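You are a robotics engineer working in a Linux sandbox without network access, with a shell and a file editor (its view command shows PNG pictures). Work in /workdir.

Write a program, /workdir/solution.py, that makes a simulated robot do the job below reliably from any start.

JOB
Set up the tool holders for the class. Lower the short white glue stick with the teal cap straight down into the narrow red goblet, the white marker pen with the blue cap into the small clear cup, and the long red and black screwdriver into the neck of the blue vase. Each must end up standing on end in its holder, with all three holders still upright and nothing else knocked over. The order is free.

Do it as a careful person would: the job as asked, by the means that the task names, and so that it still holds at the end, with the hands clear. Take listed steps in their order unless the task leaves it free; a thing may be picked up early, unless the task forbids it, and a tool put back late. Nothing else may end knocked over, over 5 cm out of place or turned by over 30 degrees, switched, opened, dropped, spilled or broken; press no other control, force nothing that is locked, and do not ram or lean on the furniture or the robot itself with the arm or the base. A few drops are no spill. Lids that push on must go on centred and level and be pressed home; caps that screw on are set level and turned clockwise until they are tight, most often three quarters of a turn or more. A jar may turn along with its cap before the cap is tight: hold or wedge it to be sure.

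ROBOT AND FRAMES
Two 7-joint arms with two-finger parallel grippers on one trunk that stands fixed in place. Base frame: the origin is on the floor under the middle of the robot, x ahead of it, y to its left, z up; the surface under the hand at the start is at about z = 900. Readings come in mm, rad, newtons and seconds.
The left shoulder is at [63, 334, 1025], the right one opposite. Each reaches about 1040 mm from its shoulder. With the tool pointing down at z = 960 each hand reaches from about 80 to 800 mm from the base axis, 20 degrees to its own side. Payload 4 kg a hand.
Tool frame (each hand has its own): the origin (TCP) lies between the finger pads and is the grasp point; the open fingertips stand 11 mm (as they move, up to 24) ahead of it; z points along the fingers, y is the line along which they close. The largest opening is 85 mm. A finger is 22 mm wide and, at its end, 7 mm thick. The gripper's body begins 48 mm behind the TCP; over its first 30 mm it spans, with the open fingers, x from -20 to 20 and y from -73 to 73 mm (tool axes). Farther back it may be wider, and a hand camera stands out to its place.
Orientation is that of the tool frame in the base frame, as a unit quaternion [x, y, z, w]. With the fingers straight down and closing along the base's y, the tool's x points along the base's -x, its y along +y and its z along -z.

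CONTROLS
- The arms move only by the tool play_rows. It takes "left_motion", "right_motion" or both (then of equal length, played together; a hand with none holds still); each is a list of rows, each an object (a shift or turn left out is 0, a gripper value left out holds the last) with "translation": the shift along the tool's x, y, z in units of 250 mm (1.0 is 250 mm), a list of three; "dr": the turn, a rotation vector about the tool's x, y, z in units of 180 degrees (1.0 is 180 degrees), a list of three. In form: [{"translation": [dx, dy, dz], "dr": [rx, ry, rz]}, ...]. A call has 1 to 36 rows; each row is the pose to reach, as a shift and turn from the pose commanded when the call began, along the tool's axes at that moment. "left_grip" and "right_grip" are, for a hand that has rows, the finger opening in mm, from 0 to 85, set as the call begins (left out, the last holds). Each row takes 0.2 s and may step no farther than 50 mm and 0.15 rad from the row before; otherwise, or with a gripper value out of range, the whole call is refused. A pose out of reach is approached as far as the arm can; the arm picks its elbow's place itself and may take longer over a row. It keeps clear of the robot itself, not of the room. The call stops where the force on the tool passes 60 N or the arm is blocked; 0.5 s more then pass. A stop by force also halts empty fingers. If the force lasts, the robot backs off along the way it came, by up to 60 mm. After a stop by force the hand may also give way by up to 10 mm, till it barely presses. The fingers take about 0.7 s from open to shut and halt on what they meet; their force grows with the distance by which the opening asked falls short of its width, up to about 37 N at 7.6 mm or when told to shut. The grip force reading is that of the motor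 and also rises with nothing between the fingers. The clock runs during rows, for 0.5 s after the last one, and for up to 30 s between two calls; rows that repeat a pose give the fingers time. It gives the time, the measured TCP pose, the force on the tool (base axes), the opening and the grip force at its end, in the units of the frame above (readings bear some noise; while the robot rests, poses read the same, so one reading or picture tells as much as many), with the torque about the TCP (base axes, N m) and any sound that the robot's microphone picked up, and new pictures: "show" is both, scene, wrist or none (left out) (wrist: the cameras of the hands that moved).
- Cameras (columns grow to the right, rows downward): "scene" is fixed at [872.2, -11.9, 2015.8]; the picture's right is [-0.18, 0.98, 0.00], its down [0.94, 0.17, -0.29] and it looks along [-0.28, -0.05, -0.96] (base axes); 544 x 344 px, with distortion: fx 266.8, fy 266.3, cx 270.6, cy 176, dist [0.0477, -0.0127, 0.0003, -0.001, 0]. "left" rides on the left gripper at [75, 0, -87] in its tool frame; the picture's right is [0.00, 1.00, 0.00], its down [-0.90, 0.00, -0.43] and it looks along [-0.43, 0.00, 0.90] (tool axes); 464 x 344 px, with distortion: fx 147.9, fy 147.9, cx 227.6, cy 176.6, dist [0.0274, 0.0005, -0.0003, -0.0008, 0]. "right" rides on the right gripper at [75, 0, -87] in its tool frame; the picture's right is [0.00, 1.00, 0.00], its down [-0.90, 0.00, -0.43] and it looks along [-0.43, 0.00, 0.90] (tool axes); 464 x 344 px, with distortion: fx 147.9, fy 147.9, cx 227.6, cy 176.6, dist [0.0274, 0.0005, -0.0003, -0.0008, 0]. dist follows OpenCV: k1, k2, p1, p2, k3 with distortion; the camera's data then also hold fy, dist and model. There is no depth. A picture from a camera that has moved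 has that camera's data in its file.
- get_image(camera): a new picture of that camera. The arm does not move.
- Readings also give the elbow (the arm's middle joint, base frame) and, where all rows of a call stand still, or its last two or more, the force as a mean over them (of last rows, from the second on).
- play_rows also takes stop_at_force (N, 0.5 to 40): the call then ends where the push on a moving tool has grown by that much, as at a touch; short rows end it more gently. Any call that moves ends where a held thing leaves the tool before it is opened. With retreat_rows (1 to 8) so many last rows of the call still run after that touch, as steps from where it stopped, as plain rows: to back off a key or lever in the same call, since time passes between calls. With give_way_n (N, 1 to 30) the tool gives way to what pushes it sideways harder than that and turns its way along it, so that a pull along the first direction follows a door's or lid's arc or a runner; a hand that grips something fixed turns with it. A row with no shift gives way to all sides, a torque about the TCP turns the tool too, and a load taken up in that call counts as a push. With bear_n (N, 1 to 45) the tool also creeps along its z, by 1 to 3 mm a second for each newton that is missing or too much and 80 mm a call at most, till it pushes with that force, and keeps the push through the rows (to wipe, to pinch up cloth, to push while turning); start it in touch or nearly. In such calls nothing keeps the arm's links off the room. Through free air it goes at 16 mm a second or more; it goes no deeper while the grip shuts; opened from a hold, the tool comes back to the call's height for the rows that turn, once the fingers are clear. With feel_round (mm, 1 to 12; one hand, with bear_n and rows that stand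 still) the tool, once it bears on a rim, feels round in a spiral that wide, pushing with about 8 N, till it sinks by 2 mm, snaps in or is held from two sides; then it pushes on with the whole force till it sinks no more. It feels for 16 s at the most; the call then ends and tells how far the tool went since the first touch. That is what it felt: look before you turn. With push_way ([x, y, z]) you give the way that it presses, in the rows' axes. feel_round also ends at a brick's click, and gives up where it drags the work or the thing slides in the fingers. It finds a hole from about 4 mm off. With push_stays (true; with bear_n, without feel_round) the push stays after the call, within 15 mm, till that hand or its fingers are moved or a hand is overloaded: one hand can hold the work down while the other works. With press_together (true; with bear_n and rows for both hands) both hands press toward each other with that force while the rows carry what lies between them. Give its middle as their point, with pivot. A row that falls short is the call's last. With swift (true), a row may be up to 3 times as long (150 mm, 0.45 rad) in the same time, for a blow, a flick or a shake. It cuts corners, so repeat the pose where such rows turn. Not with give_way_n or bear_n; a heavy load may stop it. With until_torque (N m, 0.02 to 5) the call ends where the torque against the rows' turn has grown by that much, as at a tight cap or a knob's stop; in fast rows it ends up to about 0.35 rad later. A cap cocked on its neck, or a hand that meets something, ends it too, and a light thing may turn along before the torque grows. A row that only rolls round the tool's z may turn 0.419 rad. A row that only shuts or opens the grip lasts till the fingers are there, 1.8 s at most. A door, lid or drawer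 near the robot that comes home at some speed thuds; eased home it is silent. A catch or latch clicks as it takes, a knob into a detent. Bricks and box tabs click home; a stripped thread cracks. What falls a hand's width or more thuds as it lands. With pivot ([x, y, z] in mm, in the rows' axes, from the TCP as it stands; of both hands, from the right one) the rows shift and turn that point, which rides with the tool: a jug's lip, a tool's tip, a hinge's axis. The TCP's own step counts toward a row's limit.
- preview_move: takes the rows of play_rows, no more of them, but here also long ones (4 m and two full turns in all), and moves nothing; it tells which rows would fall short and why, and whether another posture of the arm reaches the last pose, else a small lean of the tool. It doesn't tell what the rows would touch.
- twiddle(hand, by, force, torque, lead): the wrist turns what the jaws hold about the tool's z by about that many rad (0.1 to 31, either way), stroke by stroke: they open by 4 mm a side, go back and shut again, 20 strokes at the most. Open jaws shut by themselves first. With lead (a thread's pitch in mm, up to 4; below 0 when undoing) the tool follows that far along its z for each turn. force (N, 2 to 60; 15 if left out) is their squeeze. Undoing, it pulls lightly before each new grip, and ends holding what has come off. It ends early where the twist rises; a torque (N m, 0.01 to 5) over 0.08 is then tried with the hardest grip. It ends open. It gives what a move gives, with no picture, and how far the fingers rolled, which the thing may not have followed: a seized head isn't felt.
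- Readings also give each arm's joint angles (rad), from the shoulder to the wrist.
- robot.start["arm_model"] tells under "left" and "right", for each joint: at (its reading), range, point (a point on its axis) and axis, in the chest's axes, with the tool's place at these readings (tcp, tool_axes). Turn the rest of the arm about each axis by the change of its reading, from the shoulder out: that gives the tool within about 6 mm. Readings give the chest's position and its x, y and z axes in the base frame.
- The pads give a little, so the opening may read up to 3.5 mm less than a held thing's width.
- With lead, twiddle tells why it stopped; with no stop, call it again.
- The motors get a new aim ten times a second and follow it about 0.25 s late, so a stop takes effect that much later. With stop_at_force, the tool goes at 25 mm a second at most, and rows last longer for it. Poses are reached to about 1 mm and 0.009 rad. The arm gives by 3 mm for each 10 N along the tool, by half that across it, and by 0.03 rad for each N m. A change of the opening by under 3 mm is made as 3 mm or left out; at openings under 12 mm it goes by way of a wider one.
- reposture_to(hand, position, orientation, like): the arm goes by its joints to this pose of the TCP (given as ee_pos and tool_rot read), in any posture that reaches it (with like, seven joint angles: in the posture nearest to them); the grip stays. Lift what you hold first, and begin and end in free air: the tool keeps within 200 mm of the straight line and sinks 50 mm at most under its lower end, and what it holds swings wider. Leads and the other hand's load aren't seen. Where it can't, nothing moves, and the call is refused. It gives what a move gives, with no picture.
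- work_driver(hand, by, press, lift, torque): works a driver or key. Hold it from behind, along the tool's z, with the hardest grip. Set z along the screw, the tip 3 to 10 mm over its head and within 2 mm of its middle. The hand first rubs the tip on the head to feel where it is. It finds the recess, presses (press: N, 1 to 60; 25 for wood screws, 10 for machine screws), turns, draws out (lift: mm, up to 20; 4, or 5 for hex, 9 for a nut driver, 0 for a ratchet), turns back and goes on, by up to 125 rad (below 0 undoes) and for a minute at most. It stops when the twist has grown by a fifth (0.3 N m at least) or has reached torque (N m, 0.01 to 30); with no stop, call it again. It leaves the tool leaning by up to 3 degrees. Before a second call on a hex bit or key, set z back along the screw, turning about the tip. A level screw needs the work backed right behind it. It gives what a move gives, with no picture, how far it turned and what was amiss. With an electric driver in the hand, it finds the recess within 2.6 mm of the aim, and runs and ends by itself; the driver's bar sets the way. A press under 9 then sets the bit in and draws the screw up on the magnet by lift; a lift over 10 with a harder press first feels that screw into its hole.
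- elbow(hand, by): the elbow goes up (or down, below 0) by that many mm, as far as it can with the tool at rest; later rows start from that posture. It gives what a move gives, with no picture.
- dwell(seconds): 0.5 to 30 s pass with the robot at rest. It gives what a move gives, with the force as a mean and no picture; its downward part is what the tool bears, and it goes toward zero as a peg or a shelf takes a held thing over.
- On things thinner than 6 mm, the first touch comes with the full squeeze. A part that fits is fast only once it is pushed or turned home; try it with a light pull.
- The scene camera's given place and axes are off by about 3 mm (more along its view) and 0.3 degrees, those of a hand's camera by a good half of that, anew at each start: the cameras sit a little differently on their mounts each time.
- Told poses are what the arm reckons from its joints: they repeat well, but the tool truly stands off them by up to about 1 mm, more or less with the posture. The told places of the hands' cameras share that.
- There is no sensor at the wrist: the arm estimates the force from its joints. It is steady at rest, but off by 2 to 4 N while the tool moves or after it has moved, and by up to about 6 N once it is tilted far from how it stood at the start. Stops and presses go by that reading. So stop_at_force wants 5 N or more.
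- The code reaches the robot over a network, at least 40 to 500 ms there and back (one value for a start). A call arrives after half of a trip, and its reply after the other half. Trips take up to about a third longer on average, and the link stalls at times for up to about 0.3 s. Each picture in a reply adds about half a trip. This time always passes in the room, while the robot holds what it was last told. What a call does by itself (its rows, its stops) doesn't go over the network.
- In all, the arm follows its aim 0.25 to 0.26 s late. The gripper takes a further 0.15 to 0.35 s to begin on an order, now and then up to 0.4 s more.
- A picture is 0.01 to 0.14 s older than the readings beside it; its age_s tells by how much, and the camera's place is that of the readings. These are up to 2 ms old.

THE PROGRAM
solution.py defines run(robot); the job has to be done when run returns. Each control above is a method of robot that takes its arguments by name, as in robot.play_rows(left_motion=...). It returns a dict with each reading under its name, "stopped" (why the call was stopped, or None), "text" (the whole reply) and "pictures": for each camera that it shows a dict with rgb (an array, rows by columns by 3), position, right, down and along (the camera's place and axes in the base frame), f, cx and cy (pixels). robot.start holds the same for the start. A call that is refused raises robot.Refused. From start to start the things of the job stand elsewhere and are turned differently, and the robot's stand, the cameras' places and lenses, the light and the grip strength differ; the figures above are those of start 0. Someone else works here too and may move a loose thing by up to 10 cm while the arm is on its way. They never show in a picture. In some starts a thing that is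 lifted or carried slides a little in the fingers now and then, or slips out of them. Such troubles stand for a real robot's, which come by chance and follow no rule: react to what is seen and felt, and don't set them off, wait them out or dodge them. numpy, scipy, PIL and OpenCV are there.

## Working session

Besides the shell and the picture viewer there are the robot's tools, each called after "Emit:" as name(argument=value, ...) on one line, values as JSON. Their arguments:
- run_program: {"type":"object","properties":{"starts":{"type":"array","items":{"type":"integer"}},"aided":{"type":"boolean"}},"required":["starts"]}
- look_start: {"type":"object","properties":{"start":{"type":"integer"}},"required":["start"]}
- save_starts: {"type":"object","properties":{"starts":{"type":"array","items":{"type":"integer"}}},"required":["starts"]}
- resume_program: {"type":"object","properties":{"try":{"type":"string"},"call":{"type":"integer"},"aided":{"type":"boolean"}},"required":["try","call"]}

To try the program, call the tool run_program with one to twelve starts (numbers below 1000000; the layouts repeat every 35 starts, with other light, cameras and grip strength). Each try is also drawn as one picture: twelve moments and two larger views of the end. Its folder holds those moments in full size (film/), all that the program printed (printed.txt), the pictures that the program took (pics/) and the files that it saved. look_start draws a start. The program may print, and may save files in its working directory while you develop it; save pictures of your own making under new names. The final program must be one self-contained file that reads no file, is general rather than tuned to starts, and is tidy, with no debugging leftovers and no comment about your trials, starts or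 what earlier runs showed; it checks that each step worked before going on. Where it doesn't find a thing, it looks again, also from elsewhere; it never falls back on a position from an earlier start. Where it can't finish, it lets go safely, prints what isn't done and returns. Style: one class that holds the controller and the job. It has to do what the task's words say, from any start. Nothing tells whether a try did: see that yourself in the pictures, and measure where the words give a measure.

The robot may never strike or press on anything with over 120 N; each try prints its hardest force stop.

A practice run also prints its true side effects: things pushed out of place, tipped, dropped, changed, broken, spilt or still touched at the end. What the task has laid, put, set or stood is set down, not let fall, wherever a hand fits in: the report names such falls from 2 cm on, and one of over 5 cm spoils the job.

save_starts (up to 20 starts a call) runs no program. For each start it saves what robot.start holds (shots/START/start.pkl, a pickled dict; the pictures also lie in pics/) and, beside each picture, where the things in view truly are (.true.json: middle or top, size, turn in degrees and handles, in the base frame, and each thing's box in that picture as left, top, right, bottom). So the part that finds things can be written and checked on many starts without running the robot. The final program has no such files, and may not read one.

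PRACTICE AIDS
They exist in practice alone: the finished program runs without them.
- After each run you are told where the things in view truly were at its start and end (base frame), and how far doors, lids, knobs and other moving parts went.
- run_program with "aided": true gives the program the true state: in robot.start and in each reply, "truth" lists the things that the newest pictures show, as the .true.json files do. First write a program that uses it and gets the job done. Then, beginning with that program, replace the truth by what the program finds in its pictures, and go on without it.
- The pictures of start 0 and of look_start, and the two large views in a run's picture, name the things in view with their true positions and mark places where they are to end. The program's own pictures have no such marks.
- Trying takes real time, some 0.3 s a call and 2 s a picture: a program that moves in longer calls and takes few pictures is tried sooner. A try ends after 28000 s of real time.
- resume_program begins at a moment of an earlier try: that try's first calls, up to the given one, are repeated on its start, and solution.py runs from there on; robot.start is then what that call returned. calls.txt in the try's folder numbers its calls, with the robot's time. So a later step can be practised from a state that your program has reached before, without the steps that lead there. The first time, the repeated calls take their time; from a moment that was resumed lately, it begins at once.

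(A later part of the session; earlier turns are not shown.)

```bash
cd /workdir && cat > lst.py <<'E'
import json,pickle,collections
import numpy as np
names=collections.Counter()
for s in range(40):
    T={}
    for c in('scene','left','right'):
        for t in json.load(open(f'shots/{s}/pics/000_{c}.true.json'))['things']:
            T[t['name']]=t
    names.update(T.keys())
    d=pickle.load(open(f'shots/{s}/start.pkl','rb'))
    print(s,'L',d['left_ee_pos'],'R',d['right_ee_pos'],'chest',d['chest position'],'cam',d['pictures']['scene']['position'],d['pictures']['scene']['f'],d['pictures']['left']['f'],d['pictures']['scene']['rgb'].shape,d['pictures']['left']['rgb'].shape)
    for n in ['marker pen','rinsing cup','glue stick','faceted goblet','cross screwdriver','fluted vase']:
        t=T.get(n)
        print('    ',n,t and (t['centre'],t['size'],t['yaw'],t['tilt'],t['foot_top_z'],t.get('handles')))
print(names)
E
python3 lst.py
```

```text
0 L [363.4, 97.2, 1245.0] R [347.4, -145.0, 1244.6] chest [-0.1, 0.1, 1024.9] cam [ 872.2  -11.9 2015.8] 266.8 147.9 (344, 544, 3) (344, 464, 3)
     marker pen ([627.0, -38.0, 909.0], [135.0, 20.0, 18.0], -174.0, 0, [900.0, 918.0], None)
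     rinsing cup ([568.0, 67.0, 943.0], [72.0, 70.0, 85.0], -47.0, 0, [900.0, 985.0], None)
     glue stick ([711.0, 17.0, 948.0], [25.0, 24.0, 97.0], 161.0, 0, [900.0, 997.0], None)
     faceted goblet ([963.0, 110.0, 961.0], [66.0, 63.0, 122.0], 125.0, 0, [900.0, 1022.0], None)
     cross screwdriver ([389.0, -120.0, 915.0], [204.0, 34.0, 31.0], 122.0, 0, [900.0, 931.0], [[419.0, -168.0, 915.0]])
     fluted vase ([520.0, -298.0, 977.0], [99.0, 95.0, 154.0], -177.0, 0, [900.0, 1054.0], None)
1 L [370.4, 66.5, 1244.8] R [311.6, -209.9, 1272.7] chest [-0.1, -0.0, 1024.8] cam [ 373.5 -489.9 2004.6] 377.6 147.9 (344, 544, 3) (344, 464, 3)
     marker pen ([541.0, -52.0, 909.0], [135.0, 20.0, 18.0], -144.0, 0, [900.0, 918.0], None)
     rinsing cup ([416.0, 71.0, 943.0], [72.0, 70.0, 85.0], -40.0, 0, [900.0, 985.0], None)
     glue stick ([690.0, -78.0, 948.0], [25.0, 24.0, 97.0], -115.0, 0, [900.0, 997.0], None)
     faceted goblet ([784.0, -70.0, 961.0], [66.0, 63.0, 122.0], -173.0, 0, [900.0, 1022.0], None)
     cross screwdriver ([378.0, -206.0, 915.0], [204.0, 34.0, 31.0], 142.0, 0, [900.0, 931.0], [[422.0, -241.0, 915.0]])
     fluted vase ([307.0, -430.0, 977.0], [99.0, 95.0, 154.0], 56.0, 0, [900.0, 1054.0], None)
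2 L [361.3, 106.9, 1244.6] R [323.9, -191.8, 1244.9] chest [-0.1, -0.1, 1024.8] cam [ 783.8 -512.6 2056.1] 371.8 147.9 (344, 544, 3) (344, 464, 3)
     marker pen ([580.0, -4.0, 909.0], [135.0, 20.0, 18.0], 55.0, 0, [900.0, 918.0], None)
     rinsing cup ([441.0, 63.0, 943.0], [72.0, 70.0, 85.0], 172.0, 0, [900.0, 985.0], None)
     glue stick ([738.0, 50.0, 948.0], [25.0, 24.0, 97.0], -142.0, 0, [900.0, 997.0], None)
     faceted goblet ([934.0, -88.0, 961.0], [66.0, 63.0, 122.0], -92.0, 0, [900.0, 1022.0], None)
     cross screwdriver ([380.0, -119.0, 915.0], [204.0, 34.0, 31.0], 140.0, 0, [900.0, 931.0], [[423.0, -155.0, 915.0]])
     fluted vase ([436.0, -509.0, 977.0], [99.0, 95.0, 154.0], -60.0, 0, [900.0, 1054.0], None)
3 L [359.3, 111.5, 1244.5] R [349.8, -139.6, 1245.2] chest [-0.0, 0.1, 1024.8] cam [ 548.6 -406.1 1981.6] 386.9 147.9 (344, 544, 3) (344, 464, 3)
     marker pen ([728.0, -19.0, 909.0], [135.0, 20.0, 18.0], 22.0, 0, [900.0, 918.0], None)
     rinsing cup ([391.0, -45.0, 943.0], [72.0, 70.0, 85.0], 179.0, 0, [900.0, 985.0], None)
     glue stick ([738.0, 89.0, 948.0], [25.0, 24.0, 97.0], -96.0, 0, [900.0, 997.0], None)
     faceted goblet ([859.0, 11.0, 961.0], [66.0, 63.0, 122.0], -82.0, 0, [900.0, 1022.0], None)
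     cross screwdriver ([410.0, -110.0, 915.0], [204.0, 34.0, 31.0], 0.0, 0, [900.0, 931.0], [[353.0, -110.0, 915.0]])
     fluted vase ([376.0, -223.0, 977.0], [99.0, 95.0, 154.0], -142.0, 0, [900.0, 1054.0], None)
4 L [320.0, 197.7, 1244.4] R [352.2, -132.7, 1245.1] chest [0.2, 0.1, 1024.7] cam [ 669.3 -379.8 1977.8] 406.2 147.9 (344, 544, 3) (344, 464, 3)
     marker pen ([534.0, 53.0, 909.0], [135.0, 20.0, 18.0], 43.0, 0, [900.0, 918.0], None)
     rinsing cup ([488.0, 172.0, 943.0], [72.0, 70.0, 85.0], -126.0, 0, [900.0, 985.0], None)
     glue stick ([814.0, 149.0, 948.0], [25.0, 24.0, 97.0], -123.0, 0, [900.0, 997.0], None)
     faceted goblet ([853.0, 51.0, 961.0], [66.0, 63.0, 122.0], 61.0, 0, [900.0, 1022.0], None)
     cross screwdriver ([418.0, -48.0, 915.0], [204.0, 34.0, 31.0], 8.0, 0, [900.0, 931.0], [[362.0, -56.0, 915.0]])
     fluted vase ([432.0, -242.0, 977.0], [99.0, 95.0, 154.0], -56.0, 0, [900.0, 1054.0], None)
5 L [366.2, 87.6, 1245.3] R [300.6, -226.2, 1244.9] chest [0.1, 0.0, 1024.7] cam [ 270.1 -374.5 2022. ] 317.8 147.9 (344, 544, 3) (344, 464, 3)
     marker pen ([521.0, 45.0, 909.0], [135.0, 20.0, 18.0], -74.0, 0, [900.0, 918.0], None)
     rinsing cup ([440.0, 109.0, 943.0], [72.0, 70.0, 85.0], -96.0, 0, [900.0, 985.0], None)
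     glue stick ([721.0, -62.0, 948.0], [25.0, 24.0, 97.0], 123.0, 0, [900.0, 997.0], None)
     faceted goblet ([834.0, -16.0, 961.0], [66.0, 63.0, 122.0], -18.0, 0, [900.0, 1022.0], None)
     cross screwdriver ([379.0, -240.0, 915.0], [204.0, 34.0, 31.0], -9.0, 0, [900.0, 931.0], [[323.0, -231.0, 915.0]])
     fluted vase ([483.0, -448.0, 977.0], [99.0, 95.0, 154.0], 91.0, 0, [900.0, 1054.0], None)
6 L [357.3, 117.7, 1245.1] R [334.8, -171.6, 1244.8] chest [-0.1, 0.0, 1024.8] cam [ 724.3 -403.3 1959.4] 373.1 147.9 (344, 544, 3) (344, 464, 3)
     marker pen ([500.0, 14.0, 909.0], [135.0, 20.0, 18.0], 162.0, 0, [900.0, 918.0], None)
     rinsing cup ([531.0, 121.0, 943.0], [72.0, 70.0, 85.0], -172.0, 0, [900.0, 985.0], None)
     glue stick ([755.0, 50.0, 948.0], [25.0, 24.0, 97.0], 179.0, 0, [900.0, 997.0], None)
     faceted goblet ([772.0, -24.0, 961.0], [66.0, 63.0, 122.0], 125.0, 0, [900.0, 1022.0], None)
     cross screwdriver ([429.0, -90.0, 915.0], [204.0, 34.0, 31.0], 18.0, 0, [900.0, 931.0], [[375.0, -108.0, 915.0]])
     fluted vase ([488.0, -419.0, 977.0], [99.0, 95.0, 154.0], 90.0, 0, [900.0, 1054.0], None)
7 L [359.7, 109.3, 1245.1] R [354.3, -127.8, 1269.1] chest [0.1, -0.1, 1024.8] cam [ 768.8 -201.4 2073.5] 399.0 147.9 (344, 544, 3) (344, 464, 3)
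     marker pen ([626.0, -39.0, 909.0], [135.0, 20.0, 18.0], 5.0, 0, [900.0, 918.0], None)
     rinsing cup ([443.0, 182.0, 943.0], [72.0, 70.0, 85.0], 43.0, 0, [900.0, 985.0], None)
     glue stick ([586.0, 23.0, 948.0], [25.0, 24.0, 97.0], 94.0, 0, [900.0, 997.0], None)
     faceted goblet ([907.0, 147.0, 961.0], [66.0, 63.0, 122.0], 4.0, 0, [900.0, 1022.0], None)
     cross screwdriver ([401.0, -90.0, 915.0], [204.0, 34.0, 31.0], 65.0, 0, [900.0, 931.0], [[377.0, -141.0, 915.0]])
     fluted vase ([424.0, -390.0, 977.0], [99.0, 95.0, 154.0], -154.0, 0, [900.0, 1054.0], None)
8 L [364.6, 94.1, 1245.1] R [328.0, -184.0, 1245.0] chest [0.2, -0.2, 1024.8] cam [ 325.7 -237.8 2027.1] 277.3 147.9 (344, 544, 3) (344, 464, 3)
     marker pen ([438.0, -7.0, 909.0], [135.0, 20.0, 18.0], 59.0, 0, [900.0, 918.0], None)
     rinsing cup ([452.0, 112.0, 943.0], [72.0, 70.0, 85.0], -173.0, 0, [900.0, 985.0], None)
     glue stick ([748.0, 52.0, 948.0], [25.0, 24.0, 97.0], -29.0, 0, [900.0, 997.0], None)
     faceted goblet ([818.0, -68.0, 961.0], [66.0, 63.0, 122.0], 130.0, 0, [900.0, 1022.0], None)
     cross screwdriver ([427.0, -207.0, 915.0], [204.0, 34.0, 31.0], 13.0, 0, [900.0, 931.0], [[372.0, -220.0, 915.0]])
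     fluted vase ([404.0, -402.0, 977.0], [99.0, 95.0, 154.0], 68.0, 0, [900.0, 1054.0], None)
9 L [248.6, 386.8, 1245.1] R [374.0, -335.7, 1129.2] chest [-0.1, -0.0, 1024.9] cam [ 623.5  367.  2215.5] 349.9 147.9 (344, 544, 3) (344, 464, 3)
     marker pen ([453.0, 180.0, 909.0], [135.0, 20.0, 18.0], 49.0, 0, [900.0, 918.0], None)
     rinsing cup ([190.0, 433.0, 943.0], [72.0, 70.0, 85.0], -42.0, 0, [900.0, 985.0], None)
     glue stick ([505.0, 552.0, 948.0], [25.0, 24.0, 97.0], -30.0, 0, [900.0, 997.0], None)
     faceted goblet ([467.0, 892.0, 961.0], [66.0, 63.0, 122.0], -48.0, 0, [900.0, 1022.0], None)
     cross screwdriver ([373.0, 305.0, 915.0], [204.0, 34.0, 31.0], 149.0, 0, [900.0, 931.0], [[421.0, 276.0, 915.0]])
     fluted vase ([564.0, -8.0, 977.0], [99.0, 95.0, 154.0], -51.0, 0, [900.0, 1054.0], None)
10 L [326.1, 187.5, 1269.0] R [368.4, -76.5, 1245.0] chest [0.1, 0.1, 1025.0] cam [ 819.6  173.1 2029.4] 345.9 147.9 (344, 544, 3) (344, 464, 3)
     marker pen ([625.0, -16.0, 909.0], [135.0, 20.0, 18.0], -57.0, 0, [900.0, 918.0], None)
     rinsing cup ([470.0, 52.0, 943.0], [72.0, 70.0, 85.0], 170.0, 0, [900.0, 985.0], None)
     glue stick ([687.0, 310.0, 948.0], [25.0, 24.0, 97.0], 137.0, 0, [900.0, 997.0], None)
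     faceted goblet ([721.0, 394.0, 961.0], [66.0, 63.0, 122.0], 148.0, 0, [900.0, 1022.0], None)
     cross screwdriver ([511.0, -128.0, 915.0], [204.0, 34.0, 31.0], -40.0, 0, [900.0, 931.0], [[468.0, -91.0, 915.0]])
     fluted vase ([800.0, -227.0, 977.0], [99.0, 95.0, 154.0], -82.0, 0, [900.0, 1054.0], None)
11 L [365.2, 87.3, 1244.8] R [323.4, -191.6, 1245.1] chest [0.1, -0.0, 1024.8] cam [ 646.6 -179.1 2107.9] 362.0 147.9 (344, 544, 3) (344, 464, 3)
     marker pen ([586.0, 25.0, 909.0], [135.0, 20.0, 18.0], 161.0, 0, [900.0, 918.0], None)
     rinsing cup ([448.0, 31.0, 943.0], [72.0, 70.0, 85.0], -64.0, 0, [900.0, 985.0], None)
     glue stick ([664.0, -58.0, 948.0], [25.0, 24.0, 97.0], -39.0, 0, [900.0, 997.0], None)
     faceted goblet ([891.0, 176.0, 961.0], [66.0, 63.0, 122.0], -103.0, 0, [900.0, 1022.0], None)
     cross screwdriver ([410.0, -225.0, 915.0], [204.0, 34.0, 31.0], 140.0, 0, [900.0, 931.0], [[453.0, -261.0, 915.0]])
     fluted vase ([462.0, -479.0, 977.0], [99.0, 95.0, 154.0], 116.0, 0, [900.0, 1054.0], None)
12 L [374.0, 335.1, 1129.2] R [271.5, -370.8, 1245.2] chest [-0.0, 0.1, 1025.0] cam [ 178.9 -786.2 2213.2] 401.3 147.9 (344, 544, 3) (344, 464, 3)
     marker pen ([613.0, -500.0, 909.0], [135.0, 20.0, 18.0], -44.0, 0, [900.0, 918.0], None)
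     rinsing cup ([372.0, -308.0, 943.0], [72.0, 70.0, 85.0], 156.0, 0, [900.0, 985.0], None)
     glue stick ([682.0, -479.0, 948.0], [25.0, 24.0, 97.0], -73.0, 0, [900.0, 997.0], None)
     faceted goblet ([856.0, -527.0, 961.0], [66.0, 63.0, 122.0], 94.0, 0, [900.0, 1022.0], None)
     cross screwdriver ([265.0, -442.0, 915.0], [204.0, 34.0, 31.0], -118.0, 0, [900.0, 931.0], [[292.0, -392.0, 915.0]])
     fluted vase ([57.0, -677.0, 977.0], [99.0, 95.0, 154.0], 175.0, 0, [900.0, 1054.0], None)
13 L [357.9, 114.0, 1245.1] R [342.5, -155.9, 1244.9] chest [0.0, -0.1, 1024.9] cam [ 771.1  124.  1998.8] 323.4 147.9 (344, 544, 3) (344, 464, 3)
     marker pen ([643.0, 9.0, 909.0], [135.0, 20.0, 18.0], 167.0, 0, [900.0, 918.0], None)
     rinsing cup ([508.0, 106.0, 943.0], [72.0, 70.0, 85.0], -156.0, 0, [900.0, 985.0], None)
     glue stick ([743.0, -45.0, 948.0], [25.0, 24.0, 97.0], 65.0, 0, [900.0, 997.0], None)
     faceted goblet ([883.0, 19.0, 961.0], [66.0, 63.0, 122.0], 145.0, 0, [900.0, 1022.0], None)
     cross screwdriver ([460.0, -110.0, 915.0], [204.0, 34.0, 31.0], 0.0, 0, [900.0, 931.0], [[403.0, -110.0, 915.0]])
     fluted vase ([403.0, -207.0, 977.0], [99.0, 95.0, 154.0], 76.0, 0, [900.0, 1054.0], None)
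14 L [365.1, 92.3, 1244.8] R [332.5, -174.5, 1245.1] chest [0.2, -0.1, 1024.9] cam [ 700.2  -52.9 2079.9] 190.4 147.9 (344, 544, 3) (344, 464, 3)
     marker pen ([374.0, -57.0, 909.0], [135.0, 20.0, 18.0], -8.0, 0, [900.0, 918.0], None)
     rinsing cup ([489.0, 129.0, 943.0], [72.0, 70.0, 85.0], 79.0, 0, [900.0, 985.0], None)
     glue stick ([502.0, -38.0, 948.0], [25.0, 24.0, 97.0], 11.0, 0, [900.0, 997.0], None)
     faceted goblet ([944.0, 22.0, 961.0], [66.0, 63.0, 122.0], 84.0, 0, [900.0, 1022.0], None)
     cross screwdriver ([378.0, -144.0, 915.0], [204.0, 34.0, 31.0], 2.0, 0, [900.0, 931.0], [[322.0, -146.0, 915.0]])
     fluted vase ([441.0, -533.0, 977.0], [99.0, 95.0, 154.0], 96.0, 0, [900.0, 1054.0], None)
15 L [354.8, 125.8, 1244.9] R [325.5, -188.8, 1266.0] chest [-0.0, 0.2, 1025.0] cam [ 908.2 -340.4 2021.9] 385.7 147.9 (344, 544, 3) (344, 464, 3)
     marker pen ([637.0, -20.0, 909.0], [135.0, 20.0, 18.0], -27.0, 0, [900.0, 918.0], None)
     rinsing cup ([501.0, 54.0, 943.0], [72.0, 70.0, 85.0], -51.0, 0, [900.0, 985.0], None)
     glue stick ([602.0, 68.0, 948.0], [25.0, 24.0, 97.0], 173.0, 0, [900.0, 997.0], None)
     faceted goblet ([967.0, 49.0, 961.0], [66.0, 63.0, 122.0], 0.0, 0, [900.0, 1022.0], None)
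     cross screwdriver ([411.0, -104.0, 915.0], [204.0, 34.0, 31.0], -45.0, 0, [900.0, 931.0], [[371.0, -65.0, 915.0]])
     fluted vase ([445.0, -414.0, 977.0], [99.0, 95.0, 154.0], 8.0, 0, [900.0, 1054.0], None)
16 L [355.8, 122.3, 1244.9] R [337.6, -166.5, 1245.1] chest [-0.0, -0.1, 1024.8] cam [ 704.1 -335.9 2115.8] 362.1 147.9 (344, 544, 3) (344, 464, 3)
     marker pen ([389.0, -78.0, 909.0], [135.0, 20.0, 18.0], -100.0, 0, [900.0, 918.0], None)
     rinsing cup ([492.0, 129.0, 943.0], [72.0, 70.0, 85.0], -81.0, 0, [900.0, 985.0], None)
     glue stick ([711.0, -58.0, 948.0], [25.0, 24.0, 97.0], 97.0, 0, [900.0, 997.0], None)
     faceted goblet ([922.0, 160.0, 961.0], [66.0, 63.0, 122.0], 33.0, 180, [900.0, 1022.0], None)
     cross screwdriver ([313.0, -109.0, 915.0], [204.0, 34.0, 31.0], 87.0, 0, [900.0, 931.0], [[310.0, -165.0, 915.0]])
     fluted vase ([355.0, -490.0, 977.0], [99.0, 95.0, 154.0], 25.0, 0, [900.0, 1054.0], None)
17 L [362.5, 98.5, 1267.3] R [297.1, -231.4, 1245.0] chest [0.1, -0.0, 1024.7] cam [ 547.6 -512.5 2046.8] 335.4 147.9 (344, 544, 3) (344, 464, 3)
     marker pen ([423.0, 134.0, 909.0], [135.0, 20.0, 18.0], -91.0, 0, [900.0, 918.0], None)
     rinsing cup ([461.0, -9.0, 943.0], [72.0, 70.0, 85.0], 112.0, 0, [900.0, 985.0], None)
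     glue stick ([869.0, -137.0, 948.0], [25.0, 24.0, 97.0], 91.0, 0, [900.0, 997.0], None)
     faceted goblet ([784.0, 47.0, 961.0], [66.0, 63.0, 122.0], -160.0, 0, [900.0, 1022.0], None)
     cross screwdriver ([397.0, -283.0, 915.0], [204.0, 34.0, 31.0], 116.0, 0, [900.0, 931.0], [[422.0, -334.0, 915.0]])
     fluted vase ([416.0, -516.0, 977.0], [99.0, 95.0, 154.0], -10.0, 0, [900.0, 1054.0], None)
18 L [361.7, 103.3, 1245.1] R [351.3, -134.9, 1269.7] chest [0.0, -0.2, 1024.8] cam [ 640.9 -436.  1975.9] 415.9 147.9 (344, 544, 3) (344, 464, 3)
     marker pen ([493.0, 31.0, 909.0], [135.0, 20.0, 18.0], 98.0, 0, [900.0, 918.0], None)
     rinsing cup ([653.0, -17.0, 943.0], [72.0, 70.0, 85.0], 157.0, 0, [900.0, 985.0], None)
     glue stick ([845.0, 45.0, 948.0], [25.0, 24.0, 97.0], -102.0, 0, [900.0, 997.0], None)
     faceted goblet ([693.0, 22.0, 928.0], [66.0, 63.0, 122.0], 68.0, 87, [894.0, 963.0], None)
     cross screwdriver ([423.0, -137.0, 915.0], [204.0, 34.0, 31.0], -14.0, 0, [900.0, 931.0], [[368.0, -123.0, 915.0]])
     fluted vase ([490.0, -283.0, 977.0], [99.0, 95.0, 154.0], -143.0, 0, [900.0, 1054.0], None)
19 L [366.1, 88.3, 1244.8] R [311.7, -210.7, 1244.3] chest [-0.1, -0.1, 1024.7] cam [ 288.3    4.6 1964.2] 312.4 147.9 (344, 544, 3) (344, 464, 3)
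     marker pen ([569.0, -4.0, 909.0], [135.0, 20.0, 18.0], -6.0, 0, [900.0, 918.0], None)
     rinsing cup ([443.0, -17.0, 943.0], [72.0, 70.0, 85.0], 11.0, 0, [900.0, 985.0], None)
     glue stick ([886.0, -133.0, 948.0], [25.0, 24.0, 97.0], 143.0, 0, [900.0, 997.0], None)
     faceted goblet ([842.0, 44.0, 961.0], [66.0, 63.0, 122.0], -177.0, 0, [900.0, 1022.0], None)
     cross screwdriver ([419.0, -146.0, 915.0], [204.0, 34.0, 31.0], 1.0, 0, [900.0, 931.0], [[362.0, -147.0, 915.0]])
     fluted vase ([442.0, -236.0, 977.0], [99.0, 95.0, 154.0], 89.0, 0, [900.0, 1054.0], None)
20 L [362.7, 100.1, 1244.8] R [329.2, -182.1, 1245.7] chest [-0.1, -0.1, 1025.0] cam [ 702.2 -284.9 2048.1] 390.2 147.9 (344, 544, 3) (344, 464, 3)
     marker pen ([609.0, -24.0, 909.0], [135.0, 20.0, 18.0], -17.0, 0, [900.0, 918.0], None)
     rinsing cup ([396.0, 50.0, 943.0], [72.0, 70.0, 85.0], 137.0, 0, [900.0, 985.0], None)
     glue stick ([618.0, -94.0, 948.0], [25.0, 24.0, 97.0], 17.0, 0, [900.0, 997.0], None)
     faceted goblet ([872.0, 63.0, 961.0], [66.0, 63.0, 122.0], 108.0, 0, [900.0, 1022.0], None)
     cross screwdriver ([312.0, -208.0, 915.0], [204.0, 34.0, 31.0], 32.0, 0, [900.0, 931.0], [[264.0, -238.0, 915.0]])
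     fluted vase ([357.0, -390.0, 977.0], [99.0, 95.0, 154.0], 60.0, 0, [900.0, 1054.0], None)
21 L [364.5, 94.0, 1244.8] R [315.4, -205.2, 1267.8] chest [0.1, -0.1, 1024.8] cam [ 560.8 -420.4 2077.4] 379.2 147.9 (344, 544, 3) (344, 464, 3)
     marker pen ([741.0, 9.0, 909.0], [135.0, 20.0, 18.0], 2.0, 0, [900.0, 918.0], None)
     rinsing cup ([469.0, 5.0, 943.0], [72.0, 70.0, 85.0], 94.0, 0, [900.0, 985.0], None)
     glue stick ([765.0, 72.0, 948.0], [25.0, 24.0, 97.0], -1.0, 0, [900.0, 997.0], None)
     faceted goblet ([916.0, -98.0, 961.0], [66.0, 63.0, 122.0], 112.0, 0, [900.0, 1022.0], None)
     cross screwdriver ([384.0, -145.0, 915.0], [204.0, 34.0, 31.0], -32.0, 0, [900.0, 931.0], [[336.0, -115.0, 915.0]])
     fluted vase ([402.0, -492.0, 977.0], [99.0, 95.0, 154.0], -170.0, 0, [900.0, 1054.0], None)
22 L [341.4, 157.3, 1245.1] R [357.4, -116.4, 1244.9] chest [0.1, 0.1, 1024.8] cam [ 631.1 -125.7 2061.2] 466.4 147.9 (344, 544, 3) (344, 464, 3)
     marker pen ([466.0, 173.0, 909.0], [135.0, 20.0, 18.0], -26.0, 0, [900.0, 918.0], None)
     rinsing cup ([465.0, 26.0, 943.0], [72.0, 70.0, 85.0], -2.0, 0, [900.0, 985.0], None)
     glue stick ([657.0, 43.0, 948.0], [25.0, 24.0, 97.0], -137.0, 0, [900.0, 997.0], None)
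     faceted goblet ([914.0, 131.0, 961.0], [66.0, 63.0, 122.0], -62.0, 0, [900.0, 1022.0], None)
     cross screwdriver ([410.0, -60.0, 915.0], [204.0, 34.0, 31.0], 0.0, 0, [900.0, 931.0], [[353.0, -60.0, 915.0]])
     fluted vase ([407.0, -176.0, 977.0], [99.0, 95.0, 154.0], -137.0, 0, [900.0, 1054.0], None)
23 L [364.9, 91.6, 1244.6] R [328.1, -183.9, 1270.8] chest [-0.1, -0.0, 1024.8] cam [ 710.4 -382.6 2039.3] 387.5 147.9 (344, 544, 3) (344, 464, 3)
     marker pen ([485.0, -79.0, 909.0], [135.0, 20.0, 18.0], -167.0, 0, [900.0, 918.0], None)
     rinsing cup ([451.0, 34.0, 943.0], [72.0, 70.0, 85.0], -64.0, 0, [900.0, 985.0], None)
     glue stick ([739.0, -22.0, 948.0], [25.0, 24.0, 97.0], -94.0, 0, [900.0, 997.0], None)
     faceted goblet ([921.0, -32.0, 961.0], [66.0, 63.0, 122.0], -116.0, 0, [900.0, 1022.0], None)
     cross screwdriver ([445.0, -253.0, 915.0], [204.0, 34.0, 31.0], 129.0, 0, [900.0, 931.0], [[480.0, -297.0, 915.0]])
     fluted vase ([415.0, -421.0, 977.0], [99.0, 95.0, 154.0], 167.0, 0, [900.0, 1054.0], None)
24 L [258.8, 380.2, 1245.2] R [373.7, -335.7, 1129.2] chest [0.1, -0.1, 1024.7] cam [ 811.6   58.5 2107.6] 373.6 147.9 (344, 544, 3) (344, 464, 3)
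     marker pen ([402.0, 453.0, 909.0], [135.0, 20.0, 18.0], -161.0, 0, [900.0, 918.0], None)
     rinsing cup ([214.0, 428.0, 943.0], [72.0, 70.0, 85.0], -154.0, 0, [900.0, 985.0], None)
     glue stick ([534.0, 610.0, 948.0], [25.0, 24.0, 97.0], -126.0, 0, [900.0, 997.0], None)
     faceted goblet ([627.0, 705.0, 961.0], [66.0, 63.0, 122.0], -137.0, 0, [900.0, 1022.0], None)
     cross screwdriver ([338.0, 192.0, 915.0], [204.0, 34.0, 31.0], -124.0, 0, [900.0, 931.0], [[369.0, 239.0, 915.0]])
     fluted vase ([407.0, 72.0, 977.0], [99.0, 95.0, 154.0], -161.0, 0, [900.0, 1054.0], None)
25 L [341.0, 158.3, 1244.8] R [327.6, -184.8, 1266.2] chest [-0.2, -0.0, 1024.9] cam [ 449.7 -383.6 2054.2] 343.1 147.9 (344, 544, 3) (344, 464, 3)
     marker pen ([653.0, 15.0, 909.0], [135.0, 20.0, 18.0], -13.0, 0, [900.0, 918.0], None)
     rinsing cup ([448.0, 174.0, 943.0], [72.0, 70.0, 85.0], 7.0, 0, [900.0, 985.0], None)
     glue stick ([792.0, 57.0, 948.0], [25.0, 24.0, 97.0], -132.0, 0, [900.0, 997.0], None)
     faceted goblet ([916.0, 95.0, 961.0], [66.0, 63.0, 122.0], -58.0, 0, [900.0, 1022.0], None)
     cross screwdriver ([408.0, -93.0, 915.0], [204.0, 34.0, 31.0], -10.0, 0, [900.0, 931.0], [[352.0, -83.0, 915.0]])
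     fluted vase ([439.0, -391.0, 977.0], [99.0, 95.0, 154.0], 36.0, 0, [900.0, 1054.0], None)
26 L [364.3, 92.0, 1244.9] R [309.6, -213.3, 1270.3] chest [0.1, 0.0, 1024.8] cam [ 537.5 -570.8 2051.9] 377.6 147.9 (344, 544, 3) (344, 464, 3)
     marker pen ([540.0, 69.0, 909.0], [135.0, 20.0, 18.0], -79.0, 0, [900.0, 918.0], None)
     rinsing cup ([435.0, -18.0, 943.0], [72.0, 70.0, 85.0], 11.0, 0, [900.0, 985.0], None)
     glue stick ([789.0, -26.0, 948.0], [25.0, 24.0, 97.0], 155.0, 0, [900.0, 997.0], None)
     faceted goblet ([918.0, -27.0, 929.0], [66.0, 63.0, 122.0], 66.0, 87, [886.0, 971.0], None)
     cross screwdriver ([403.0, -167.0, 915.0], [204.0, 34.0, 31.0], -15.0, 0, [900.0, 931.0], [[348.0, -152.0, 915.0]])
     fluted vase ([340.0, -447.0, 977.0], [99.0, 95.0, 154.0], -143.0, 0, [900.0, 1054.0], None)
27 L [313.2, 336.3, 1244.5] R [373.8, -335.5, 1129.2] chest [0.1, 0.1, 1024.7] cam [ 285.6  -70.5 2140.2] 304.7 147.9 (344, 544, 3) (344, 464, 3)
     marker pen ([394.0, 207.0, 909.0], [135.0, 20.0, 18.0], -120.0, 0, [900.0, 918.0], None)
     rinsing cup ([265.0, 441.0, 943.0], [72.0, 70.0, 85.0], -97.0, 0, [900.0, 985.0], None)
     glue stick ([500.0, 525.0, 948.0], [25.0, 24.0, 97.0], -108.0, 0, [900.0, 997.0], None)
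     faceted goblet ([537.0, 799.0, 961.0], [66.0, 63.0, 122.0], -71.0, 0, [900.0, 1022.0], None)
     cross screwdriver ([339.0, 272.0, 915.0], [204.0, 34.0, 31.0], 35.0, 0, [900.0, 931.0], [[293.0, 240.0, 915.0]])
     fluted vase ([696.0, -47.0, 977.0], [99.0, 95.0, 154.0], -73.0, 0, [900.0, 1054.0], None)
28 L [356.3, 118.8, 1245.1] R [350.9, -135.3, 1245.3] chest [0.2, 0.1, 1024.8] cam [ 893. -297. 2042.] 406.3 147.9 (344, 544, 3) (344, 464, 3)
     marker pen ([512.0, 65.0, 909.0], [135.0, 20.0, 18.0], 134.0, 0, [900.0, 918.0], None)
     rinsing cup ([482.0, 179.0, 943.0], [72.0, 70.0, 85.0], -16.0, 0, [900.0, 985.0], None)
     glue stick ([642.0, 3.0, 948.0], [25.0, 24.0, 97.0], -105.0, 0, [900.0, 997.0], None)
     faceted goblet ([987.0, 57.0, 961.0], [66.0, 63.0, 122.0], -30.0, 0, [900.0, 1022.0], None)
     cross screwdriver ([414.0, -105.0, 915.0], [204.0, 34.0, 31.0], 37.0, 0, [900.0, 931.0], [[369.0, -139.0, 915.0]])
     fluted vase ([458.0, -323.0, 977.0], [99.0, 95.0, 154.0], 174.0, 0, [900.0, 1054.0], None)
29 L [334.0, 173.0, 1244.9] R [350.7, -136.2, 1245.2] chest [-0.0, 0.1, 1024.8] cam [ 511.7 -402.  2034.7] 380.4 147.9 (344, 544, 3) (344, 464, 3)
     marker pen ([644.0, 59.0, 909.0], [135.0, 20.0, 18.0], 7.0, 0, [900.0, 918.0], None)
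     rinsing cup ([521.0, 192.0, 943.0], [72.0, 70.0, 85.0], -79.0, 0, [900.0, 985.0], None)
     glue stick ([787.0, 144.0, 948.0], [25.0, 24.0, 97.0], 117.0, 0, [900.0, 997.0], None)
     faceted goblet ([863.0, 73.0, 961.0], [66.0, 63.0, 122.0], -43.0, 0, [900.0, 1022.0], None)
     cross screwdriver ([425.0, -37.0, 915.0], [204.0, 34.0, 31.0], 145.0, 0, [900.0, 931.0], [[472.0, -69.0, 915.0]])
     fluted vase ([420.0, -341.0, 977.0], [99.0, 95.0, 154.0], -83.0, 0, [900.0, 1054.0], None)
30 L [315.3, 205.1, 1244.5] R [361.4, -103.8, 1245.0] chest [0.1, 0.0, 1024.8] cam [ 472.6 -313.5 2087.4] 352.4 147.9 (344, 544, 3) (344, 464, 3)
     marker pen ([475.0, 54.0, 909.0], [135.0, 20.0, 18.0], -17.0, 0, [900.0, 918.0], None)
     rinsing cup ([452.0, 211.0, 943.0], [72.0, 70.0, 85.0], -28.0, 0, [900.0, 985.0], None)
     glue stick ([737.0, 180.0, 948.0], [25.0, 24.0, 97.0], 157.0, 0, [900.0, 997.0], None)
     faceted goblet ([922.0, 134.0, 961.0], [66.0, 63.0, 122.0], -95.0, 0, [900.0, 1022.0], None)
     cross screwdriver ([363.0, -87.0, 915.0], [204.0, 34.0, 31.0], -149.0, 0, [900.0, 931.0], [[411.0, -58.0, 915.0]])
     fluted vase ([429.0, -359.0, 977.0], [99.0, 95.0, 154.0], 4.0, 0, [900.0, 1054.0], None)
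31 L [341.9, 155.4, 1244.9] R [349.4, -139.5, 1245.1] chest [0.0, -0.2, 1024.8] cam [ 700.3  -86.4 2106. ] 331.1 147.9 (344, 544, 3) (344, 464, 3)
     marker pen ([525.0, 39.0, 909.0], [135.0, 20.0, 18.0], -174.0, 0, [900.0, 918.0], None)
     rinsing cup ([462.0, 160.0, 943.0], [72.0, 70.0, 85.0], 47.0, 0, [900.0, 985.0], None)
     glue stick ([757.0, 173.0, 948.0], [25.0, 24.0, 97.0], -147.0, 0, [900.0, 997.0], None)
     faceted goblet ([919.0, 178.0, 961.0], [66.0, 63.0, 122.0], -180.0, 0, [900.0, 1022.0], None)
     cross screwdriver ([345.0, -51.0, 915.0], [204.0, 34.0, 31.0], -96.0, 0, [900.0, 931.0], [[351.0, 5.0, 915.0]])
     fluted vase ([378.0, -332.0, 977.0], [99.0, 95.0, 154.0], -97.0, 0, [900.0, 1054.0], None)
32 L [366.6, 87.8, 1245.4] R [301.2, -225.7, 1244.6] chest [0.0, 0.1, 1024.8] cam [ 614.7 -292.1 2084.1] 306.9 147.9 (344, 544, 3) (344, 464, 3)
     marker pen ([529.0, -46.0, 909.0], [135.0, 20.0, 18.0], 142.0, 0, [900.0, 918.0], None)
     rinsing cup ([409.0, 49.0, 943.0], [72.0, 70.0, 85.0], -116.0, 0, [900.0, 985.0], None)
     glue stick ([695.0, -57.0, 948.0], [25.0, 24.0, 97.0], 60.0, 0, [900.0, 997.0], None)
     faceted goblet ([813.0, -59.0, 961.0], [66.0, 63.0, 122.0], -38.0, 0, [900.0, 1022.0], None)
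     cross screwdriver ([329.0, -202.0, 915.0], [204.0, 34.0, 31.0], -175.0, 0, [900.0, 931.0], [[385.0, -197.0, 915.0]])
     fluted vase ([311.0, -555.0, 977.0], [99.0, 95.0, 154.0], -172.0, 0, [900.0, 1054.0], None)
33 L [357.6, 116.7, 1267.1] R [328.3, -184.6, 1244.7] chest [-0.1, 0.1, 1024.6] cam [ 435.1 -361.3 2062.7] 257.8 147.9 (344, 544, 3) (344, 464, 3)
     marker pen ([471.0, -22.0, 909.0], [135.0, 20.0, 18.0], -135.0, 0, [900.0, 918.0], None)
     rinsing cup ([620.0, -6.0, 943.0], [72.0, 70.0, 85.0], 98.0, 0, [900.0, 985.0], None)
     glue stick ([779.0, 24.0, 948.0], [25.0, 24.0, 97.0], -29.0, 0, [900.0, 997.0], None)
     faceted goblet ([915.0, 176.0, 961.0], [66.0, 63.0, 122.0], -18.0, 0, [900.0, 1022.0], None)
     cross screwdriver ([335.0, -235.0, 915.0], [204.0, 34.0, 31.0], -93.0, 0, [900.0, 931.0], [[338.0, -179.0, 915.0]])
     fluted vase ([464.0, -452.0, 977.0], [99.0, 95.0, 154.0], 87.0, 0, [900.0, 1054.0], None)
34 L [367.3, 78.4, 1244.6] R [331.5, -178.3, 1266.1] chest [-0.1, 0.1, 1024.8] cam [ 471.  -433.6 1982.3] 409.2 147.9 (344, 544, 3) (344, 464, 3)
     marker pen ([599.0, -58.0, 909.0], [135.0, 20.0, 18.0], 40.0, 0, [900.0, 918.0], None)
     rinsing cup ([457.0, 31.0, 943.0], [72.0, 70.0, 85.0], -143.0, 0, [900.0, 985.0], None)
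     glue stick ([735.0, -49.0, 948.0], [25.0, 24.0, 97.0], -119.0, 0, [900.0, 997.0], None)
     faceted goblet ([812.0, -16.0, 961.0], [66.0, 63.0, 122.0], 125.0, 0, [900.0, 1022.0], None)
     cross screwdriver ([385.0, -207.0, 915.0], [204.0, 34.0, 31.0], 32.0, 0, [900.0, 931.0], [[337.0, -237.0, 915.0]])
     fluted vase ([421.0, -391.0, 977.0], [99.0, 95.0, 154.0], -61.0, 0, [900.0, 1054.0], None)
35 L [340.3, 160.6, 1245.2] R [325.0, -189.9, 1269.4] chest [-0.2, 0.0, 1024.8] cam [ 730.3 -146.5 2045.6] 402.5 147.9 (344, 544, 3) (344, 464, 3)
     marker pen ([627.0, -38.0, 909.0], [135.0, 20.0, 18.0], -174.0, 0, [900.0, 918.0], None)
     rinsing cup ([568.0, 67.0, 943.0], [72.0, 70.0, 85.0], -47.0, 0, [900.0, 985.0], None)
     glue stick ([711.0, 17.0, 948.0], [25.0, 24.0, 97.0], 161.0, 0, [900.0, 997.0], None)
     faceted goblet ([963.0, 110.0, 961.0], [66.0, 63.0, 122.0], 125.0, 0, [900.0, 1022.0], None)
     cross screwdriver ([389.0, -120.0, 915.0], [204.0, 34.0, 31.0], 122.0, 0, [900.0, 931.0], [[419.0, -168.0, 915.0]])
     fluted vase ([520.0, -298.0, 977.0], [99.0, 95.0, 154.0], -177.0, 0, [900.0, 1054.0], None)
36 L [367.4, 83.1, 1245.4] R [322.5, -192.5, 1244.6] chest [0.2, 0.0, 1024.7] cam [ 353.7 -427.  2022.6] 359.0 147.9 (344, 544, 3) (344, 464, 3)
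     marker pen ([541.0, -52.0, 909.0], [135.0, 20.0, 18.0], -144.0, 0, [900.0, 918.0], None)
     rinsing cup ([416.0, 71.0, 943.0], [72.0, 70.0, 85.0], -40.0, 0, [900.0, 985.0], None)
     glue stick ([690.0, -78.0, 948.0], [25.0, 24.0, 97.0], -115.0, 0, [900.0, 997.0], None)
     faceted goblet ([784.0, -70.0, 961.0], [66.0, 63.0, 122.0], -173.0, 0, [900.0, 1022.0], None)
     cross screwdriver ([378.0, -206.0, 915.0], [204.0, 34.0, 31.0], 142.0, 0, [900.0, 931.0], [[422.0, -241.0, 915.0]])
     fluted vase ([307.0, -430.0, 977.0], [99.0, 95.0, 154.0], 56.0, 0, [900.0, 1054.0], None)
37 L [355.3, 124.3, 1244.8] R [338.4, -164.0, 1244.8] chest [-0.2, 0.2, 1024.9] cam [ 479.8 -257.  2109.2] 219.2 147.9 (344, 544, 3) (344, 464, 3)
     marker pen ([580.0, -4.0, 909.0], [135.0, 20.0, 18.0], 55.0, 0, [900.0, 918.0], None)
     rinsing cup ([441.0, 63.0, 943.0], [72.0, 70.0, 85.0], 172.0, 0, [900.0, 985.0], None)
     glue stick ([738.0, 50.0, 948.0], [25.0, 24.0, 97.0], -142.0, 0, [900.0, 997.0], None)
     faceted goblet ([934.0, -88.0, 961.0], [66.0, 63.0, 122.0], -92.0, 0, [900.0, 1022.0], None)
     cross screwdriver ([380.0, -119.0, 915.0], [204.0, 34.0, 31.0], 140.0, 0, [900.0, 931.0], [[423.0, -155.0, 915.0]])
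     fluted vase ([436.0, -509.0, 977.0], [99.0, 95.0, 154.0], -60.0, 0, [900.0, 1054.0], None)
38 L [347.1, 144.5, 1274.8] R [348.1, -143.2, 1244.6] chest [0.1, -0.0, 1024.8] cam [ 443.7 -320.7 2007.6] 460.5 147.9 (344, 544, 3) (344, 464, 3)
     marker pen ([728.0, -19.0, 909.0], [135.0, 20.0, 18.0], 22.0, 0, [900.0, 918.0], None)
     rinsing cup ([391.0, -45.0, 943.0], [72.0, 70.0, 85.0], 179.0, 0, [900.0, 985.0], None)
     glue stick ([738.0, 89.0, 948.0], [25.0, 24.0, 97.0], -96.0, 0, [900.0, 997.0], None)
     faceted goblet ([859.0, 11.0, 961.0], [66.0, 63.0, 122.0], -82.0, 0, [900.0, 1022.0], None)
     cross screwdriver ([410.0, -110.0, 915.0], [204.0, 34.0, 31.0], 0.0, 0, [900.0, 931.0], [[353.0, -110.0, 915.0]])
     fluted vase ([376.0, -223.0, 977.0], [99.0, 95.0, 154.0], -142.0, 0, [900.0, 1054.0], None)
39 L [327.0, 185.9, 1244.8] R [353.2, -129.3, 1266.4] chest [0.0, -0.1, 1024.6] cam [ 418.3 -215.4 2027.8] 389.1 147.9 (344, 544, 3) (344, 464, 3)
     marker pen ([534.0, 53.0, 909.0], [135.0, 20.0, 18.0], 43.0, 0, [900.0, 918.0], None)
     rinsing cup ([488.0, 172.0, 943.0], [72.0, 70.0, 85.0], -126.0, 0, [900.0, 985.0], None)
     glue stick ([814.0, 149.0, 948.0], [25.0, 24.0, 97.0], -123.0, 0, [900.0, 997.0], None)
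     faceted goblet ([853.0, 51.0, 961.0], [66.0, 63.0, 122.0], 61.0, 0, [900.0, 1022.0], None)
     cross screwdriver ([418.0, -48.0, 915.0], [204.0, 34.0, 31.0], 8.0, 0, [900.0, 931.0], [[362.0, -56.0, 915.0]])
     fluted vase ([432.0, -242.0, 977.0], [99.0, 95.0, 154.0], -56.0, 0, [900.0, 1054.0], None)
Counter({'marker pen': 40, 'rinsing cup': 40, 'glue stick': 40, 'faceted goblet': 40, 'cross screwdriver': 40, 'fluted vase': 40, 'large printer power switch': 39, 'small toad figurine': 39, 'cracked printed ball': 39, 'gnome figurine': 37, 'owl figurine': 37, 'penguin figurine': 36, 'cracked beehive figurine': 35, 'fox figurine': 29, 'toad figurine': 24, 'large printer heat button': 18, 'chick figurine': 14, 'print button': 7, 'yellow filament strand': 5, 'plywood tile': 3, 'plastic squeegee': 2, 'gold build plate': 1, 'print bed': 1})
```

```bash
cd /workdir && mkdir -p view && cat > mont.py <<'E'
import pickle,sys,cv2,numpy as np
def load(s): return pickle.load(open(f'shots/{s}/start.pkl','rb'))
if __name__=='__main__':
    ss=[int(a) for a in sys.argv[2:]]
    rows=[]
    for s in ss:
        d=load(s)['pictures']
        r=np.hstack([d[c]['rgb'] for c in('scene','left','right')]).copy()
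        cv2.putText(r,str(s),(5,20),0,0.7,(255,0,255),2)
        rows.append(r)
    cv2.imwrite(sys.argv[1],np.vstack(rows)[:,:,::-1])
E
python3 mont.py view/a.png 0 1 9 12; python3 mont.py view/b.png 14 16 18 26
python3 -c "
from mont import *
d=load(22)['pictures']
cv2.imwrite('view/c.png',cv2.resize(d['scene']['rgb'][:,:,::-1],None,fx=3,fy=3,interpolation=cv2.INTER_CUBIC))
"
```

```text
(no output)
```

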